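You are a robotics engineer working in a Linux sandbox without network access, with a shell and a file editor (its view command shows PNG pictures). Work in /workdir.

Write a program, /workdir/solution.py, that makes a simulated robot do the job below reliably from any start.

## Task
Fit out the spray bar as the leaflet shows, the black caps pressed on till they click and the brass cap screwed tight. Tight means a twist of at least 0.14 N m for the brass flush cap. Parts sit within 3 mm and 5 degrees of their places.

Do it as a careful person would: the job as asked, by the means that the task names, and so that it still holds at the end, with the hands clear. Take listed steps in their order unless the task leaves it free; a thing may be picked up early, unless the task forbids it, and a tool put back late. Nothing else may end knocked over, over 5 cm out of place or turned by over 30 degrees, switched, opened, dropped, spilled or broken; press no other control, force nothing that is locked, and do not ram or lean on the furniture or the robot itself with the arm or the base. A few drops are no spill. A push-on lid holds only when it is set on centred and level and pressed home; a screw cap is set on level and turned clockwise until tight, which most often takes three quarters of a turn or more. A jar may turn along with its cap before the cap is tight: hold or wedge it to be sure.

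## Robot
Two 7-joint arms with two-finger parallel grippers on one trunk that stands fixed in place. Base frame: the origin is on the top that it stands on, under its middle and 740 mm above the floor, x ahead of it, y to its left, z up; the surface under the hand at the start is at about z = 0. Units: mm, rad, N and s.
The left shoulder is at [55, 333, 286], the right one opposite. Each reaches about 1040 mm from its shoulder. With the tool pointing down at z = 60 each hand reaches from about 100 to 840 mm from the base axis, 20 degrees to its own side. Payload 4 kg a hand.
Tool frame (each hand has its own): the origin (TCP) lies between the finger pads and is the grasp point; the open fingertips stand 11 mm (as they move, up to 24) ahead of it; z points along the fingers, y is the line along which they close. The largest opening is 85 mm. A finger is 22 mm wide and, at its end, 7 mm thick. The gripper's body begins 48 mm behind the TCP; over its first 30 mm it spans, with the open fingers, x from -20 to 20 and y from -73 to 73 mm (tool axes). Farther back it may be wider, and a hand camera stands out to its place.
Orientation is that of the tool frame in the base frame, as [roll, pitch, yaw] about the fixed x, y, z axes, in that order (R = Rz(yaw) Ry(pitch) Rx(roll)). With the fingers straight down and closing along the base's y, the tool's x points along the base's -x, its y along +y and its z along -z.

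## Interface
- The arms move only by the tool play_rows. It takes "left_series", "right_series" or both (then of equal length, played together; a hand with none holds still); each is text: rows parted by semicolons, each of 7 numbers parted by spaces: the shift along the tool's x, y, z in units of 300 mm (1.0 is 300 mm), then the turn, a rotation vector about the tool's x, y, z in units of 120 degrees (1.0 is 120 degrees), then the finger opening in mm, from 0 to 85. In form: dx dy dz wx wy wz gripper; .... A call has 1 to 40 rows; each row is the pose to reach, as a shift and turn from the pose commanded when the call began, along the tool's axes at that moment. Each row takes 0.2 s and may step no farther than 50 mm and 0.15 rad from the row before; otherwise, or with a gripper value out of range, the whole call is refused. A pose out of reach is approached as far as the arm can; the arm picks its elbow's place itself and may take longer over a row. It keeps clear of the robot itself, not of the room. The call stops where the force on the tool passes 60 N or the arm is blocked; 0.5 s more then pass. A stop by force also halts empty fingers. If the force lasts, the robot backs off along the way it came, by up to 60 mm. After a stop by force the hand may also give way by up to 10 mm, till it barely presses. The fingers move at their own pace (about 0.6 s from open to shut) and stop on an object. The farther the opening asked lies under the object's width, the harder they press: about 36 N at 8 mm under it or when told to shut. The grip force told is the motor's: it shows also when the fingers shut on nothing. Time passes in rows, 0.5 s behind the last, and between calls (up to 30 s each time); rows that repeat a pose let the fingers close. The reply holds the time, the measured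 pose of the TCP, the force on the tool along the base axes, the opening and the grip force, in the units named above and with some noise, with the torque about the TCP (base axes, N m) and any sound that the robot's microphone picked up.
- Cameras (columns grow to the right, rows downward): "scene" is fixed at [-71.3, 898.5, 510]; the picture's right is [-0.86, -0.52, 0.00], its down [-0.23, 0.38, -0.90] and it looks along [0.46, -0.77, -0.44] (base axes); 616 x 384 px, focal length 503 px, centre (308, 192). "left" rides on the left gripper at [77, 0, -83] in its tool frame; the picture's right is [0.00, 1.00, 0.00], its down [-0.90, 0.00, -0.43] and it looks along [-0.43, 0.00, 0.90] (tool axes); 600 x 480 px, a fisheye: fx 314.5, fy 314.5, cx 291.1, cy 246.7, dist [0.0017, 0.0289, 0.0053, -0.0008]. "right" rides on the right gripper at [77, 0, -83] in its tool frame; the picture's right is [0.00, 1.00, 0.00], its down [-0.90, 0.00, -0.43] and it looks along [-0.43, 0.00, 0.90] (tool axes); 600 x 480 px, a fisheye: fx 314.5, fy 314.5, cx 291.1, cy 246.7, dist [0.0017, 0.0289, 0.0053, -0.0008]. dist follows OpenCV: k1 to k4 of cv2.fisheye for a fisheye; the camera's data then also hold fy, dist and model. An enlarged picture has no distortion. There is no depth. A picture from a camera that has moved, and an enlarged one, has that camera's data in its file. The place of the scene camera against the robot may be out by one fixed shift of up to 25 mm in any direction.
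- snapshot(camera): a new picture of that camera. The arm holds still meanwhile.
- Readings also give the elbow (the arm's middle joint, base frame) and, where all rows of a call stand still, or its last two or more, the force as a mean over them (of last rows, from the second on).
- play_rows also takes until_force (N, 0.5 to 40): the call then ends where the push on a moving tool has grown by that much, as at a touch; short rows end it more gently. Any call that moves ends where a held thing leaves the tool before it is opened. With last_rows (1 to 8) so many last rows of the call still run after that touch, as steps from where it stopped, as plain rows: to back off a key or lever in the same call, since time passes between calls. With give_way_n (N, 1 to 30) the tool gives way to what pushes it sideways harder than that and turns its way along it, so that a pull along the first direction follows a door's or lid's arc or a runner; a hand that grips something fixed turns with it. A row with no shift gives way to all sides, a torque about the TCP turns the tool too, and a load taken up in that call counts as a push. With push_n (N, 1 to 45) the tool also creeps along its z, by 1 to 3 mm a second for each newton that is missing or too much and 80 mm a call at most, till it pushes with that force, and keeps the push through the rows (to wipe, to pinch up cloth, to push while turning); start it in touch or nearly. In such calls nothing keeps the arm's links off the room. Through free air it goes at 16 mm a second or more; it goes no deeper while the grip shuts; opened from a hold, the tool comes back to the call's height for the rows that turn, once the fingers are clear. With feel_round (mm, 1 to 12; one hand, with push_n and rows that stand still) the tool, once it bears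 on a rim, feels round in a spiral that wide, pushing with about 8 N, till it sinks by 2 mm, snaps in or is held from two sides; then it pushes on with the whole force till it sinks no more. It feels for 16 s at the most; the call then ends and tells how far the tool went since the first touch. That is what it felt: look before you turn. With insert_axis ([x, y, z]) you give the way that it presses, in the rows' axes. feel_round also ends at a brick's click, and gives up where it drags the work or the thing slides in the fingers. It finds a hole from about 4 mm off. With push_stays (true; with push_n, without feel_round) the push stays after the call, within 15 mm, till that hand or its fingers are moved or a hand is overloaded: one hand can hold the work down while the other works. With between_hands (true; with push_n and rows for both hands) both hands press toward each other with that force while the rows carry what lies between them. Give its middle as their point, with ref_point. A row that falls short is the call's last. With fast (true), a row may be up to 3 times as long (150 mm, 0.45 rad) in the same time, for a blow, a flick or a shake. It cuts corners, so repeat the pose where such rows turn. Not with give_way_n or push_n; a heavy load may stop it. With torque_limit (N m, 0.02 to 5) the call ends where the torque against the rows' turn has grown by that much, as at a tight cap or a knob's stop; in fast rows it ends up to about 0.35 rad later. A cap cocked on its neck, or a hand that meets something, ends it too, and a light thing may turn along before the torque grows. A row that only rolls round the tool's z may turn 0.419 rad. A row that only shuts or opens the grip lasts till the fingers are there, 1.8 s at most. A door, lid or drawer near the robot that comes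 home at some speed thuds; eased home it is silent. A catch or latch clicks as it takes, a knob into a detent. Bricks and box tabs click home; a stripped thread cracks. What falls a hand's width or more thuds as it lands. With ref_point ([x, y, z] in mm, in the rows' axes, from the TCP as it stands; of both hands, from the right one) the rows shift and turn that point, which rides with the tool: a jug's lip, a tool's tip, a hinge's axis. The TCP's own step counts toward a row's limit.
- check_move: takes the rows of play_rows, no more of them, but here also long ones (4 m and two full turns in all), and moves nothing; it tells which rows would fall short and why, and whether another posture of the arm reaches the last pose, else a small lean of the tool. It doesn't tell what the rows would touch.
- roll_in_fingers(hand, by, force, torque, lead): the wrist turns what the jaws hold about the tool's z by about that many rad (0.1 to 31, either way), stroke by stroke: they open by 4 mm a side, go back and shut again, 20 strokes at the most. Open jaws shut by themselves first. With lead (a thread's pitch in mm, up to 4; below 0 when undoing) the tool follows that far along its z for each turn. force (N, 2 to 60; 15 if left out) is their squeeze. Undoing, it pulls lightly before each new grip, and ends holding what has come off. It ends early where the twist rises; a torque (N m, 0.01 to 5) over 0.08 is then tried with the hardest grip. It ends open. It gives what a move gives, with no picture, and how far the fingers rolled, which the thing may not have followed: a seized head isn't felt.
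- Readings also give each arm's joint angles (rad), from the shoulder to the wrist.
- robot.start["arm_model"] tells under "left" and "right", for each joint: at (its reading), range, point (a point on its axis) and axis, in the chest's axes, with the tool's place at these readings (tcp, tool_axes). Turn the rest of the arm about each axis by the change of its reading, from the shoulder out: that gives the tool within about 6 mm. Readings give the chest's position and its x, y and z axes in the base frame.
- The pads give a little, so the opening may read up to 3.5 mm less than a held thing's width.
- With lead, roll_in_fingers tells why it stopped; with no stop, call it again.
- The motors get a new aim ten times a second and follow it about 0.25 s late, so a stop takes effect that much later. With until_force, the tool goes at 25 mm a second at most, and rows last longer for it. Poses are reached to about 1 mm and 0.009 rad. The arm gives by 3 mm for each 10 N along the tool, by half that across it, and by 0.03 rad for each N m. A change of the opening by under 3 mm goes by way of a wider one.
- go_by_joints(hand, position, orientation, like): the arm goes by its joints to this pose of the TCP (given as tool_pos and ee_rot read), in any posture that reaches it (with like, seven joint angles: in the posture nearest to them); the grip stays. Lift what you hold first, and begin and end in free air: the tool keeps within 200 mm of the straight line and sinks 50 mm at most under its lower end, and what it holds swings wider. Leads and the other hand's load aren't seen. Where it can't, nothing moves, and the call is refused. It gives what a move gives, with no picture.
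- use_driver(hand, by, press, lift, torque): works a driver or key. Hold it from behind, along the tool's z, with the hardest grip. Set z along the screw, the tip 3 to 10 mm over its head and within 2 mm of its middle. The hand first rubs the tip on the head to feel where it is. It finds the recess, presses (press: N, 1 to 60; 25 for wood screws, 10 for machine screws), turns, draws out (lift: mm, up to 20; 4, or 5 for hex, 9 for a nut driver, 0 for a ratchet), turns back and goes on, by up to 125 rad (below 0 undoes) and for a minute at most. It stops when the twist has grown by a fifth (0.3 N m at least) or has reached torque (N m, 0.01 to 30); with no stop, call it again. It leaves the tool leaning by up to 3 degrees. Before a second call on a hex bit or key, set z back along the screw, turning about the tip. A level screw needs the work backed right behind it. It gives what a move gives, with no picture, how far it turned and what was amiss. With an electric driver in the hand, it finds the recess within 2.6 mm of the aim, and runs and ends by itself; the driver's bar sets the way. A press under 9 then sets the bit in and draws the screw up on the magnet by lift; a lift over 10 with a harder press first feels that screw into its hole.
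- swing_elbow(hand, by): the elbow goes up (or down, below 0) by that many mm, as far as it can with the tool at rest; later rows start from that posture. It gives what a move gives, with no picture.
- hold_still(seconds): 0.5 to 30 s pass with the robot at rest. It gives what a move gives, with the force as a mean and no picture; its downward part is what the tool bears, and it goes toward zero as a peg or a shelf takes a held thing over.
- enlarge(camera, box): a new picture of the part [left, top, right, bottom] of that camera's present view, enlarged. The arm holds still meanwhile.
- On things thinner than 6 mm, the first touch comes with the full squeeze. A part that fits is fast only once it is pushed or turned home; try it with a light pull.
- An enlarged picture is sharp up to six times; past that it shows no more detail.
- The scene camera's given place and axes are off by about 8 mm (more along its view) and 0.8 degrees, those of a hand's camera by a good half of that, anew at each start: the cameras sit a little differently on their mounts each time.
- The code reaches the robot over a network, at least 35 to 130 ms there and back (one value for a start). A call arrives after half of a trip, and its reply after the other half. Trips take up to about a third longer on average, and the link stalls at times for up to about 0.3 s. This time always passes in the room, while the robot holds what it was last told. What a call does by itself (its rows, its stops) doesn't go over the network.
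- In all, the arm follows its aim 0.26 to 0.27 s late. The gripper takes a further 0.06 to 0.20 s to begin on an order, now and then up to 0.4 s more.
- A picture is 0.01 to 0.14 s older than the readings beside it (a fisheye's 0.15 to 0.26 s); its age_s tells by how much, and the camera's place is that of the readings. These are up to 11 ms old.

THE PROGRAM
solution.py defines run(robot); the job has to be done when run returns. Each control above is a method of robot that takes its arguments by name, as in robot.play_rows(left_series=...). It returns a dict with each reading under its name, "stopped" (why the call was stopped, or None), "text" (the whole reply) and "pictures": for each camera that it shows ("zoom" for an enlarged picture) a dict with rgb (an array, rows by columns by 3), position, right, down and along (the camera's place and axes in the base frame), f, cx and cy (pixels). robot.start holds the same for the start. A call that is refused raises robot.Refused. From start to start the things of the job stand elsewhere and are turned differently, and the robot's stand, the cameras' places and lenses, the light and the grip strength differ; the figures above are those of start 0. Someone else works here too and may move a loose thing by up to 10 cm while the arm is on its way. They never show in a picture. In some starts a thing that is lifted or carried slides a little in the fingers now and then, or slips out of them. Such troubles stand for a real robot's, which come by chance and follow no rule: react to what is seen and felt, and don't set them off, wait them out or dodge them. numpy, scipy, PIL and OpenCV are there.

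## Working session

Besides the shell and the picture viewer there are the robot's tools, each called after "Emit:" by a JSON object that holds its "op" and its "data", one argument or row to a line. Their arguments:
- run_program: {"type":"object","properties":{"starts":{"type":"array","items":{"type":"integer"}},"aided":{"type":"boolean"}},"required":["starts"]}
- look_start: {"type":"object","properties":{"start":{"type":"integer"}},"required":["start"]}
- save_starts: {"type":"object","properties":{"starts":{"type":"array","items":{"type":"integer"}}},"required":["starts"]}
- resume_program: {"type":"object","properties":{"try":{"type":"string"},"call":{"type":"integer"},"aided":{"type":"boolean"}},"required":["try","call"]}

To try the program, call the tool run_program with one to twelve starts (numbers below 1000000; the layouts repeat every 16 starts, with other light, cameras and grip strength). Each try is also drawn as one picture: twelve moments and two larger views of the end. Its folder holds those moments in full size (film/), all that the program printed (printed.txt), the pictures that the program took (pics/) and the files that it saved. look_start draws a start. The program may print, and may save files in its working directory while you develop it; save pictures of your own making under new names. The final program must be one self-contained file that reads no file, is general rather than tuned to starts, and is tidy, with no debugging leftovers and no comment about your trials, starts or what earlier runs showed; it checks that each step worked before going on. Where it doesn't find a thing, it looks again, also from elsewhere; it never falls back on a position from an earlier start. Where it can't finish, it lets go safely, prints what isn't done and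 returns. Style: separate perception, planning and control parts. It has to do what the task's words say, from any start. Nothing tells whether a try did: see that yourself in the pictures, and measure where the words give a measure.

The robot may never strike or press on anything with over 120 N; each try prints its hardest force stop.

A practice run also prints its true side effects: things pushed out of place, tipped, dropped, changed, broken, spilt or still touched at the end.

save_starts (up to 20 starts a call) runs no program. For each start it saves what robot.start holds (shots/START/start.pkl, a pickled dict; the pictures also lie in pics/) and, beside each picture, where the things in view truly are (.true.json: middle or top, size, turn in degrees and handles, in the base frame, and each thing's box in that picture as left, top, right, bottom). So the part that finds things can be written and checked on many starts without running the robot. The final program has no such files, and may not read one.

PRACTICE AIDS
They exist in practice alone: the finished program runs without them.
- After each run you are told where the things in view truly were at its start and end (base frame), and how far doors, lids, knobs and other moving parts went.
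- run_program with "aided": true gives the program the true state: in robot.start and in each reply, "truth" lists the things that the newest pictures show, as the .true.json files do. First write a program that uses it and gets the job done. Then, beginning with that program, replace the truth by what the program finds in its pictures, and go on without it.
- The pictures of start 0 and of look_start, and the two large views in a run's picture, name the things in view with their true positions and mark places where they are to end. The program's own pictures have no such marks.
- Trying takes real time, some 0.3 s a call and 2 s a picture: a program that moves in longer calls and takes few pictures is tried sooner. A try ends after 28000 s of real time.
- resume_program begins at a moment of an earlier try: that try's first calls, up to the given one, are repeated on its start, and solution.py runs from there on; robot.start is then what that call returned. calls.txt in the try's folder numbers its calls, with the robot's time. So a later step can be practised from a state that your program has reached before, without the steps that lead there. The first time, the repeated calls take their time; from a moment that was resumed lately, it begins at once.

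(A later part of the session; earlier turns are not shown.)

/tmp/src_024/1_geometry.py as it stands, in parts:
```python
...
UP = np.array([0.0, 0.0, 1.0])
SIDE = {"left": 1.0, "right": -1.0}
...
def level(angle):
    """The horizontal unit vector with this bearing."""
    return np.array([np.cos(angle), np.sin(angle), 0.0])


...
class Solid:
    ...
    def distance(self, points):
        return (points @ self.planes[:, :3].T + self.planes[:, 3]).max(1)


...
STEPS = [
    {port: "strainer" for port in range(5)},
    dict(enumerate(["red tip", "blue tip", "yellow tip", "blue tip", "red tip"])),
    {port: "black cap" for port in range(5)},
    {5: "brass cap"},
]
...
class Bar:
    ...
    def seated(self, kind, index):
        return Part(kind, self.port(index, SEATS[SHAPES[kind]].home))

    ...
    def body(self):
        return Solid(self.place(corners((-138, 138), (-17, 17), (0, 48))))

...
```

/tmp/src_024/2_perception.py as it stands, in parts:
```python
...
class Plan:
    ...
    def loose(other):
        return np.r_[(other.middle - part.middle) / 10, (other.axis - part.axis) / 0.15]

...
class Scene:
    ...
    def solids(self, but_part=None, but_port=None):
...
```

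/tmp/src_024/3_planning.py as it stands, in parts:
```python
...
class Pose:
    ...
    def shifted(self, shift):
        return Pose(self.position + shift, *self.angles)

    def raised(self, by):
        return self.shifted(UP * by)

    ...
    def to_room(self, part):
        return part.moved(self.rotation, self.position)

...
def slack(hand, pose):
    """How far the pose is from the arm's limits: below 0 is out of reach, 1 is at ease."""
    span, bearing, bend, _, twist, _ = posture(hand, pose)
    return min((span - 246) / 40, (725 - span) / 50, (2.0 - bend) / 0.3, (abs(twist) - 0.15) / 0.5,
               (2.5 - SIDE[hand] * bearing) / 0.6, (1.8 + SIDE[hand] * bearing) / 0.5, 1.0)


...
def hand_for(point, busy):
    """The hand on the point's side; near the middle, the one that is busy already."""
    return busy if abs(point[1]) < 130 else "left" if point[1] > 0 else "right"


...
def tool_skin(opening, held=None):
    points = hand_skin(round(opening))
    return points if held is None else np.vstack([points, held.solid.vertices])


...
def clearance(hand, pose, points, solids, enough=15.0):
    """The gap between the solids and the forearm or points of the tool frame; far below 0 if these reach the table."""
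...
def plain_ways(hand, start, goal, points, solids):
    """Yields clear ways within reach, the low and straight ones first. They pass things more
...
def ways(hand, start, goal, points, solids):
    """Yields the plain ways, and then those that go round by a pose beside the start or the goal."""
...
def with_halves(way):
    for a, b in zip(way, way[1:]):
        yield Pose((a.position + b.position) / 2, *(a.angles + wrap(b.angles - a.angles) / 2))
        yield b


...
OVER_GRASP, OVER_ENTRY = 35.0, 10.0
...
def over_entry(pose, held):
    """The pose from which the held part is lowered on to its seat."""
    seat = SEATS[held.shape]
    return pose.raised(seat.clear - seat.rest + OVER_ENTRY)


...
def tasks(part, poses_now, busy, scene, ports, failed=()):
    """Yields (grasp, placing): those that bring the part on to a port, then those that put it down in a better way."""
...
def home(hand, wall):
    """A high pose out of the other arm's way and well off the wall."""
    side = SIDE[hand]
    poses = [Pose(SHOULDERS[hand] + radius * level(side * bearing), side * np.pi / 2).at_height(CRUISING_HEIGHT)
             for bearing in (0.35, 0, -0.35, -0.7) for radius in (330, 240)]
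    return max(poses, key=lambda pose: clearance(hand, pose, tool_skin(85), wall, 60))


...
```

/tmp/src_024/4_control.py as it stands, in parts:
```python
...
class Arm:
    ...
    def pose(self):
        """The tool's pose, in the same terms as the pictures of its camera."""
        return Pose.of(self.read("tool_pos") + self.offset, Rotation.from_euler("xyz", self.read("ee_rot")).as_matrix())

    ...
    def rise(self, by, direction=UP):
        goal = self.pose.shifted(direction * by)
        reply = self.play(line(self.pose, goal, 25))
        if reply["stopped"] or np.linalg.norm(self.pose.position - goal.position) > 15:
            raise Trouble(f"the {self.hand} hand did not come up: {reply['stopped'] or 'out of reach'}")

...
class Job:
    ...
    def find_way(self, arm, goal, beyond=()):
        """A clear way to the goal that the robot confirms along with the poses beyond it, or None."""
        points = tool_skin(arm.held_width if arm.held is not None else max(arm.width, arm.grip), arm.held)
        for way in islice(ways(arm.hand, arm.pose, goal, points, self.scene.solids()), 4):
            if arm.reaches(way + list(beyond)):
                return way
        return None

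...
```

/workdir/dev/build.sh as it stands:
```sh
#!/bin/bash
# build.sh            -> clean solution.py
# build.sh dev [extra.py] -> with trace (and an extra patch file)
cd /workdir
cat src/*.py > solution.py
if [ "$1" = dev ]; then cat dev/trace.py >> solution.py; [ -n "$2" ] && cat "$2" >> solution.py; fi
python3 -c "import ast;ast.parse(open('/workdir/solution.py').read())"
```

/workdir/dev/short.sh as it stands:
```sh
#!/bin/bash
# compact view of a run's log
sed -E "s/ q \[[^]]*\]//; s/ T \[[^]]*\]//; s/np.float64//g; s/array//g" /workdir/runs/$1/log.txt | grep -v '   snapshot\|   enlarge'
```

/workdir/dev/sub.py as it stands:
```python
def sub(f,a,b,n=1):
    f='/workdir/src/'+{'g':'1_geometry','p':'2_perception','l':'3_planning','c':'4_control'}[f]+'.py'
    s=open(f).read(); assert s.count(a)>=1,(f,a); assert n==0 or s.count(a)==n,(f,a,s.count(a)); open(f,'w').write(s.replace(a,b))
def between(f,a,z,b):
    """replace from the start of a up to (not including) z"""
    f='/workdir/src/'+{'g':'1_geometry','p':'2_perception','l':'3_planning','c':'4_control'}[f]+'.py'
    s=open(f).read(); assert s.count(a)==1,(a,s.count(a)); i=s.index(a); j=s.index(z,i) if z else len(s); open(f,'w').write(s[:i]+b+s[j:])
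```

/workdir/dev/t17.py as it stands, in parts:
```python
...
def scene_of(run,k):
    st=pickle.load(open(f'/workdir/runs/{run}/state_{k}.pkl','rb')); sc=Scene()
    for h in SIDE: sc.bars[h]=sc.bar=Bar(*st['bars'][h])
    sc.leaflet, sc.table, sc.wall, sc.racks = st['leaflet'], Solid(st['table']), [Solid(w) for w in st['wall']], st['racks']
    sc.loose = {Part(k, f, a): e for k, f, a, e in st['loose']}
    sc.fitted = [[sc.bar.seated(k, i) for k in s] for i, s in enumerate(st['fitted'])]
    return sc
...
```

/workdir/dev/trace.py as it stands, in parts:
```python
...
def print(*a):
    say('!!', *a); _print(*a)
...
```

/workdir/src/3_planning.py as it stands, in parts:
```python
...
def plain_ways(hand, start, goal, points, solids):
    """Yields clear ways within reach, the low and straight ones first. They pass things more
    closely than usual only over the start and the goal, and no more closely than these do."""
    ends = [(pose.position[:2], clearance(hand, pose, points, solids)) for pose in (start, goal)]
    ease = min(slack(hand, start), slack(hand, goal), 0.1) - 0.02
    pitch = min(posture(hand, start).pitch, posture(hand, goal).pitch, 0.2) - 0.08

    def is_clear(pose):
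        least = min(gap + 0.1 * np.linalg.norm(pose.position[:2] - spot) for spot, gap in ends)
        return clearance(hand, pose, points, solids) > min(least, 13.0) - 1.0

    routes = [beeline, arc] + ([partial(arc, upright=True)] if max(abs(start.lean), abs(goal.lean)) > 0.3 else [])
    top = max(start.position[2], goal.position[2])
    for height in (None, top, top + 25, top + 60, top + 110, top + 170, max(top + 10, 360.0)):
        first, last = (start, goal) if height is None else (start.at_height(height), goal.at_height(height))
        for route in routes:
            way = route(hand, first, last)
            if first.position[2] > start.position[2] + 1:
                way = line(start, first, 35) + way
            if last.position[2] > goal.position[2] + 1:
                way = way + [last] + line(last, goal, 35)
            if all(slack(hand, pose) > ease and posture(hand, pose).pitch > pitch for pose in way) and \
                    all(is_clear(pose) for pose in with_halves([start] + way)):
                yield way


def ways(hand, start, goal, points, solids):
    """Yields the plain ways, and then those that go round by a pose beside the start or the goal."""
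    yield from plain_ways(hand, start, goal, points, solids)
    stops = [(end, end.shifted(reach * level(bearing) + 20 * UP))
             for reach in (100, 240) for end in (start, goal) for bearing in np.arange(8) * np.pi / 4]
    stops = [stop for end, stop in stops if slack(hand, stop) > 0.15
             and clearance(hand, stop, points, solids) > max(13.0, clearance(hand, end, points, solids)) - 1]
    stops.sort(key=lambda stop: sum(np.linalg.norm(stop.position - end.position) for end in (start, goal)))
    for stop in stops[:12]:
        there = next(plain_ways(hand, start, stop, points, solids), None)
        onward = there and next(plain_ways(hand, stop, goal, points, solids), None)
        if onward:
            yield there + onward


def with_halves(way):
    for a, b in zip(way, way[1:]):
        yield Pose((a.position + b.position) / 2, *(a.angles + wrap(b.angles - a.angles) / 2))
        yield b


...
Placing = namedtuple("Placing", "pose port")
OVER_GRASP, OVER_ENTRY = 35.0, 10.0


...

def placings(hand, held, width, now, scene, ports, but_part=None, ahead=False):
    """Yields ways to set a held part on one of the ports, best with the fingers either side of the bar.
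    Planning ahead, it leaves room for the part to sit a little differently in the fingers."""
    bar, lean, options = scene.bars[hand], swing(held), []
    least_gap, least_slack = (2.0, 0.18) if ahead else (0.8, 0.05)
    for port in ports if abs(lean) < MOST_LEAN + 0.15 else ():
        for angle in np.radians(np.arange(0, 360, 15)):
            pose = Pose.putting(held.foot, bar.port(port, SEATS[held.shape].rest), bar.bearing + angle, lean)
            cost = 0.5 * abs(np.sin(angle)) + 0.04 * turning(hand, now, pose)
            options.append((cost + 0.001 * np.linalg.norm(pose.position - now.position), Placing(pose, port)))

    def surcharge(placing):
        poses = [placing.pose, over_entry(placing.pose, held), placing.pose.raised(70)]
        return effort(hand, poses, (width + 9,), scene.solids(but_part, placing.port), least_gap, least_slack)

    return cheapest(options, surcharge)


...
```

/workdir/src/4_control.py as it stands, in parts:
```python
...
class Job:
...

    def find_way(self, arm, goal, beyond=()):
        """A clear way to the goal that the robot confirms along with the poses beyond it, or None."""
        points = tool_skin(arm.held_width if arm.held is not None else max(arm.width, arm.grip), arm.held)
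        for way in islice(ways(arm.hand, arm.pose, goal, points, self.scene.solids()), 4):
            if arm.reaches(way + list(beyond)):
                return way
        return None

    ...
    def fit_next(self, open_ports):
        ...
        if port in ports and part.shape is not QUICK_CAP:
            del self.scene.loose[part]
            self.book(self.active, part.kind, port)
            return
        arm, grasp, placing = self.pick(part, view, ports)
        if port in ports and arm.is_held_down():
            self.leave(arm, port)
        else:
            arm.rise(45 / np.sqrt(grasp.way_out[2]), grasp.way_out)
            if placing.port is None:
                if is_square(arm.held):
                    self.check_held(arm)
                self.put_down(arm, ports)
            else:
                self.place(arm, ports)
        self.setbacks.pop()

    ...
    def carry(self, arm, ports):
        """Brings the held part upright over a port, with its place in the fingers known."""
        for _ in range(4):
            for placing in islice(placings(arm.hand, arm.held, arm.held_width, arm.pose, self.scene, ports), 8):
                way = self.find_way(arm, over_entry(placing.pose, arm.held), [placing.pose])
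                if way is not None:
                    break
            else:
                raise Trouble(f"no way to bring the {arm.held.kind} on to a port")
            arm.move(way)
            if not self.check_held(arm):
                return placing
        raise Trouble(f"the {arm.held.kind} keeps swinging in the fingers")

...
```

```bash
cd /workdir && python3 - <<'E'
import sys; sys.path.insert(0,'dev')
from sub import *
between('l', 'def ways(hand, start, goal, points, solids):', 'def with_halves(way):', '''def ways(hand, start, goal, points, solids, via=()):
    """Yields the way through the given poses, then the plain ways, and last those that go round by
    a pose beside the start or the goal."""
    def is_free(stop, least_gap=13.0):
        return slack(hand, stop) > 0.15 and clearance(hand, stop, points, solids) > least_gap - 1

    def through(stops):
        way = []
        for a, b in zip([start] + stops, stops + [goal]):
            leg = next(plain_ways(hand, a, b, points, solids), None)
            if leg is None:
                return
            way += leg
        yield way

    if via and is_free(via[-1]):
        yield from through([stop for stop in via if is_free(stop)])
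    yield from plain_ways(hand, start, goal, points, solids)
    detours = [(end, end.shifted(reach * level(bearing) + 20 * UP))
               for reach in (100, 240) for end in (start, goal) for bearing in np.arange(8) * np.pi / 4]
    detours = [stop for end, stop in detours if is_free(stop, max(13.0, clearance(hand, end, points, solids)))]
    detours.sort(key=lambda stop: sum(np.linalg.norm(stop.position - end.position) for end in (start, goal)))
    for stop in detours[:12]:
        yield from through([stop])


''')
sub('l','OVER_GRASP, OVER_ENTRY = 35.0, 10.0\n','OVER_GRASP, OVER_ENTRY, CARRYING_HEIGHT, BESIDE_BAR = 35.0, 10.0, 45.0, 75.0\n')
sub('l','def placings(hand,','''def beside_bar(start, goal, held, bar):
    """Poses that lead a held part low along the side of the bar, so that it can't fall far if it slips."""
    first, last = start.to_room(held).foot, goal.to_room(held).foot
    if np.linalg.norm((last - first)[:2]) < BESIDE_BAR + 25:
        return []
    across = level(bar.bearing + np.pi / 2)
    offset = (first - bar.origin) @ across
    outward, too_near = across * np.copysign(1, offset), BESIDE_BAR - abs(offset)
    stops = [start.shifted(outward * too_near)] if too_near > 10 else []
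    return stops + [goal.shifted(outward * BESIDE_BAR + UP * (CARRYING_HEIGHT - last[2]))]


def placings(hand,''')
sub('c','def find_way(self, arm, goal, beyond=()):','def find_way(self, arm, goal, beyond=(), via=()):')
sub('c','ways(arm.hand, arm.pose, goal, points, self.scene.solids()), 4)','ways(arm.hand, arm.pose, goal, points, self.scene.solids(), via), 4)')
sub('c','''                way = self.find_way(arm, over_entry(placing.pose, arm.held), [placing.pose])
''','''                goal = over_entry(placing.pose, arm.held)
                way = self.find_way(arm, goal, [placing.pose], beside_bar(arm.pose, goal, arm.held, self.scene.bar))
''')
sub('c','arm.rise(45 / np.sqrt(grasp.way_out[2]), grasp.way_out)','arm.rise(CARRYING_HEIGHT / np.sqrt(grasp.way_out[2]), grasp.way_out)')
E
cat > dev/t30.py <<'E'
# carrying ways on saved states: heights of the foot along the way, old and new
from t17 import *
tot=np.zeros((2,3)); n=0
for run in sys.argv[1:]:
  for k in range(4):
    sc=scene_of(run,k)
    for p in list(sc.loose):
        ports=[q for q,kind in STEPS[k].items() if kind==p.kind]
        if not ports: continue
        hand=hand_for(p.middle,'right')
        g,pl=next(tasks(p,{h:home(h,sc.wall) for h in SIDE},hand,sc,ports),(None,None))
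        if g is None or pl.port is None: continue
        start,goal=g.pose.raised(45),over_entry(pl.pose,g.held); pts=tool_skin(g.width,g.held); out=[]
        for i,via in enumerate(((),beside_bar(start,goal,g.held,sc.bar))):
            t=time.time(); w=next(ways(g.hand,start,goal,pts,sc.solids(p),via))
            z=np.array([q.to_room(g.held).foot[2] for q in w]); over=np.array([sc.bar.body.distance(q.to_room(g.held).foot[None]*[1,1,0]+[0,0,9])[0]<25 for q in w])
            tot[i]+=len(z),(z>60).sum(),over.sum(); out.append((z,time.time()-t))
        n+=1
        if (out[1][0]>60).sum()>7: print(run,k,p,g.hand,pl.port,'old',out[0][0].round().astype(int),'new',out[1][0].round().astype(int),'%.1fs'%out[1][1])
        del sc.loose[p]; sc.fitted[pl.port].append(sc.bar.seated(p.kind,pl.port)) if False else None
print(n,'rows, high rows, rows over bar:',(tot/n).round(1))
E
dev/build.sh && cd dev && timeout 550 python3 t30.py 024_start209 024_start204 024_start215 024_start214 2>&1 | cut -c1-330 | tail -40
```

```text
024_start209 1 yellow tip[195.9  95.4   0. ][0. 0. 1.] right 2 old [ 77 108 108 108 108 108 108 108 108 108 108 108  83] new [ 77 108 108 108 108 108 108 108 108 108 108 108  83] 0.1s
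024_start209 2 black cap[579.3 509.9   0. ][0. 0. 1.] left 1 old [ 73 100 128 128 128 128 128 128 128 128 128 128 128 128 128 103] new [ 79 113 147 181 215 215 215 215 215 215 215 215 215 215 215 215 181 147 113  79  45  73 100 128 128 128 128 103] 0.1s
Traceback (most recent call last):
  File "/workdir/dev/t30.py", line 6, in <module>
    sc=scene_of(run,k)
  File "/workdir/dev/t17.py", line 5, in scene_of
    st=pickle.load(open(f'/workdir/runs/{run}/state_{k}.pkl','rb')); sc=Scene()
                   ~~~~^^^^^^^^^^^^^^^^^^^^^^^^^^^^^^^^^^^^^^^^^^^
FileNotFoundError: [Errno 2] No such file or directory: '/workdir/runs/024_start209/state_3.pkl'
```

```bash
cd /workdir && python3 - <<'E'
import sys; sys.path.insert(0,'dev')
from sub import *
between('l', 'def ways(hand, start, goal, points, solids, via=()):', 'def with_halves(way):', '''def ways(hand, start, goal, points, solids, routes=()):
    """Yields the lowest of the ways by the routes, each a list of poses to pass; then the plain
    ways; and last those that go round by a pose beside the start or the goal."""
    def is_free(stop, least_gap=13.0):
        return slack(hand, stop) > 0.15 and clearance(hand, stop, points, solids) > least_gap - 1

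    def through(stops):
        way = []
        for a, b in zip([start] + stops, stops + [goal]):
            leg = next(plain_ways(hand, a, b, points, solids), None)
            if leg is None:
                return
            way += leg
        yield way

    by_routes = [way for stops in routes if all(map(is_free, stops)) for way in through(stops)]
    yield from sorted(by_routes, key=lambda way: sum(pose.position[2] - start.position[2] + 10 for pose in way))[:1]
    yield from plain_ways(hand, start, goal, points, solids)
    detours = [(end, end.shifted(reach * level(bearing) + 20 * UP))
               for reach in (100, 240) for end in (start, goal) for bearing in np.arange(8) * np.pi / 4]
    detours = [stop for end, stop in detours if is_free(stop, max(13.0, clearance(hand, end, points, solids)))]
    detours.sort(key=lambda stop: sum(np.linalg.norm(stop.position - end.position) for end in (start, goal)))
    for stop in detours[:12]:
        yield from through([stop])


''')
between('l','def beside_bar(start, goal, held, bar):','def placings(hand,','''def low_routes(start, goal, held, bar):
    """Routes to a port: the straight one, and those that keep a held part low along a side of the bar,
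    so that it can't fall far if it slips."""
    across, routes = level(bar.bearing + np.pi / 2), [[]]
    offset, height = (start.to_room(held).foot - bar.origin) @ across, goal.to_room(held).foot[2]
    for lane in (-BESIDE_BAR, BESIDE_BAR):
        beside_port = goal.shifted(across * lane + UP * (CARRYING_HEIGHT - height))
        routes += [[beside_port], [start.shifted(across * (lane - offset)), beside_port]]
    return routes


''')
sub('c','def find_way(self, arm, goal, beyond=(), via=()):','def find_way(self, arm, goal, beyond=(), routes=()):')
sub('c','self.scene.solids(), via), 4)','self.scene.solids(), routes), 4)')
sub('c','beside_bar(arm.pose','low_routes(arm.pose')
E
sed -i 's/beside_bar(/low_routes(/; s/    sc=scene_of(run,k)/    try: sc=scene_of(run,k)\n    except FileNotFoundError: continue/' dev/t30.py
dev/build.sh && cd dev && timeout 550 python3 t30.py 024_start209 024_start204 024_start215 024_start214 024_start202 2>&1 | cut -c1-330 | tail -40
```

```text
024_start215 2 black cap[194.8 166.9   0. ][0. 0. 1.] right 2 old [ 73 100 128 128 128 128 128 128 128 128 128 128 128 103] new [ 70  70  70  70  70  70  70  70  70  70  70  45  73 100 128 128 128 128 103] 0.5s
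024_start215 3 brass cap[ 569.8 -152.9    0. ][0. 0. 1.] right 5 old [ 78 112 146 179 212 246 246 246 246 246 246 246 246 246 246 212 178 144 110  76] new [ 75 105 105 105 105 105 105 105 105  75  45  45  45  45  45  45  45  45  73 101 101 101 101  76] 0.3s
024_start214 2 black cap[263.9   8.    0. ][0. 0. 1.] right 3 old [ 73 100 128 128 128 128 128 128 128 128 128 128 128 128 128 128 128 103] new [ 70  70  70  70  70  70  70  70  70  70  70  70  70  70  70  45  73 100 128 128 128 128 103] 0.5s
024_start202 2 black cap[228.1 400.2   0. ][0. 0. 1.] left 1 old [ 73 100 128 128 128 128 128 128 128 128 128 128 128 128 128 103] new [ 73 100 128 128 128 128 128 128 128 128 128 128 128 128 128 103] 0.1s
024_start202 2 black cap[177.9  94.6   0. ][0. 0. 1.] right 4 old [ 74 103 103 103 103 103 103 103 103 103 103 103 103 103 103] new [ 74 103 103 103 103 103 103 103 103 103 103 103 103 103 103] 0.4s
78 rows, high rows, rows over bar: [[12.6 12.6  6.3]
 [14.6  7.   4.3]]
```

```bash
cd /workdir && python3 - <<'E'
import sys; sys.path.insert(0,'dev')
from sub import *
sub('l','for height in (None, top, top + 25, top + 60,','for height in (None, top, top + 6, top + 25, top + 60,')
E
dev/build.sh && cd dev && timeout 550 python3 t30.py 024_start209 024_start204 024_start215 024_start214 024_start202 2>&1 | cut -c1-330 | tail -40
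```

```text
024_start215 3 brass cap[ 569.8 -152.9    0. ][0. 0. 1.] right 5 old [ 78 112 146 179 212 246 246 246 246 246 246 246 246 246 246 212 178 144 110  76] new [ 75 105 105 105 105 105 105 105 105  75  45  45  45  45  45  45  45  45  64  82  82  82  82  76] 0.4s
024_start202 2 black cap[228.1 400.2   0. ][0. 0. 1.] left 1 old [ 77 109 109 109 109 109 109 109 109 109 109 109 109 109 103] new [ 77 109 109 109 109 109 109 109 109 109 109 109 109 109 103] 0.1s
78 rows, high rows, rows over bar: [[12.  12.   6.3]
 [14.1  5.9  4.2]]
```

```bash
cd /workdir && for r in 024_start204 024_start214; do dev/short.sh $r > /tmp/s.txt; n=$(grep -n "Trying again" /tmp/s.txt | head -1 | cut -d: -f1); echo == $r; sed -n "$((n-9)),$((n+6))p" /tmp/s.txt | cut -c1-250; done
```

```text
== 024_start204
310   t=368.4 play r 5 {'until_force': 5} [ 323.7 -232.1  109.9] [134.8  -0.1  -0.1] F [0.3, -0.7, -0.2] w 29.4 33.8 
311   t=371.0 play r 10 {'until_force': 9} [ 324.1 -232.7   84.5] [134.8  -0.1  -0.1] F [-0.2, 0.5, 0.0] w 29.4 33.8 
312   t=372.5 play r 4 {'until_force': 22} [ 324.5 -232.6   81.5] [134.7   0.   -0.1] F [-1.0, -2.4, 11.4] w 29.4 33.8 {'heard': 'snap'}
  LETGO right black cap 3 foot-port [ 0.9 -0.2 50.5] F [-1.  -2.4 11.4] yaw 135 lean 0
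313   t=374.3 play r 1  [ 324.4 -232.6   81.4] [134.7   0.   -0.1] F [0.1, 0.2, 0.3] w 39.8 0.0 
314   t=375.3 play r 2  [ 324.1 -231.9  126.9] [134.8   0.   -0.2] F [0.0, 0.2, -0.8] w 39.8 0.0 
      fit_on_port Fit(part=black cap[ 324.3 -232.7   53.3][-0.  0.  1.], quality=0.7160106897354126) 0.1s
> examine (black cap[332.3  -6.3   0. ][0. 0. 1.], 'right')
317   t=377.4 play r 6  [337.6 -29.2 151.1] [134.8   0.3   0.2] F [-1.1, 0.0, -0.1] w 50.5 0.1 {'right hand out of reach, approached as far as the arm can': 'row 5 (row 5: the arm would meet the other arm; short by 18.0 mm and 0.0 rad)'}
!! Trying again: the right hand did not get there: out of reach
318   t=378.4 play r 1  [338.  -30.  150.9] [134.8   0.3   0.1] F [-0.1, 0.0, 0.0] w 56.4 0.0 
319   t=382.0 play r 4  [337.6 -30.7 231.3] [134.8   0.3   0. ] F [0.7, 0.1, 0.3] w 56.4 0.1 
> examine (black cap[ 394.5 -499.1    0. ][0. 0. 1.], 'right')
322   t=386.0 play r 12  [ 400.9 -506.8  153.6] [134.9  -0.1   0. ] F [0.5, -0.6, 0.1] w 50.4 0.0 
      locate Fit(part=black cap[ 401.1 -493.7    0. ][-0.  0.  1.], quality=0.8587149381637573) 0.4s
< plan ('right', Grasp(hand='right', pose=[ 401.1 -493.7   30. ][135.   0.   0.], held=black cap[ 0.  0. 30.][ 0.  0. -1.], width=30, opening=44, way_out=([0., 0., 1.])), Placing(pose=[ 291.9 -200.1   85.3][495.   0.   0.], port=2)) 0.2s
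== 024_start214
  LETGO left red tip 0 foot-port [291.5 352.   11.5] F [-0.2  0.3  0.2] yaw 120 lean 0
203   t=255.1 play l 1  [598.9 509.8  25.2] [119.9  -0.1   0.4] F [-0.2, -0.4, 1.2] w 31.5 0.0 
204   t=256.3 play l 3  [598.9 511.4  86. ] [119.9  -0.1   0.3] F [-0.2, -0.4, 0.0] w 31.5 0.0 
> examine (red tip[108.5 -95.5   0. ][0. 0. 1.], 'left')
206   t=261.0 play l 19  [120.7 -28.4 149.3] [80.  -0.2 -0.2] F [0.2, 0.9, -0.5] w 49.5 0.0 
      locate Fit(part=red tip[108.9 -97.8   0. ][-0.  0.  1.], quality=0.9552105069160461) 0.2s
< plan ('left', Grasp(hand='left', pose=[108.9 -97.8  35.3][80.  0.  0.], held=red tip[ 0.   0.  35.3][ 0.  0. -1.], width=12.7, opening=26.7, way_out=([0., 0., 1.])), Placing(pose=[315.5 -39.6 102.3][450.   0.   0.], port=4)) 0.4s
210   t=265.0 play l 7  [110.4 -97.6  71.5] [80.1  0.1  0.2] F [-0.6, -0.8, 0.2] w 26.8 0.1 
      locate Fit(part=red tip[ 95.2 -80.1   0. ][0. 0. 1.], quality=0.0) 0.4s
!! Trying again: the red tip is not under the hand
212   t=266.5 play l 1  [110.6 -97.5  71.8] [80.1  0.1  0.1] F [0.3, 0.0, 0.0] w 32.7 0.0 
213   t=267.9 play l 4  [110.3 -96.9 147.9] [80.1  0.2  0.1] F [-0.1, -0.1, -0.1] w 32.7 0.0 
214   t=269.3 play l 4  [109.5 -97.8 229.7] [80.1  0.2  0.1] F [-0.1, 0.9, 0.6] w 32.7 0.1 
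216   t=271.5 swin l 1 {'by': 200} [109.6 -97.6 229.2] [80.1  0.1  0.2] F [0.1, -0.8, 0.2] w 32.7 0.1 {'left hand out of reach, approached as far as the arm can': 'row 1'}
> examine (red tip[  26.1 -120.6    0. ][0. 0. 1.], 'left')
218   t=274.2 play l 10  [ 91.8 -95.3 152.9] [20.  -0.3 -0.1] F [0.1, -0.8, -0.3] w 49.6 0.0 
```

```bash
cd /workdir && dev/build.sh dev
```

```text
(no output)
```

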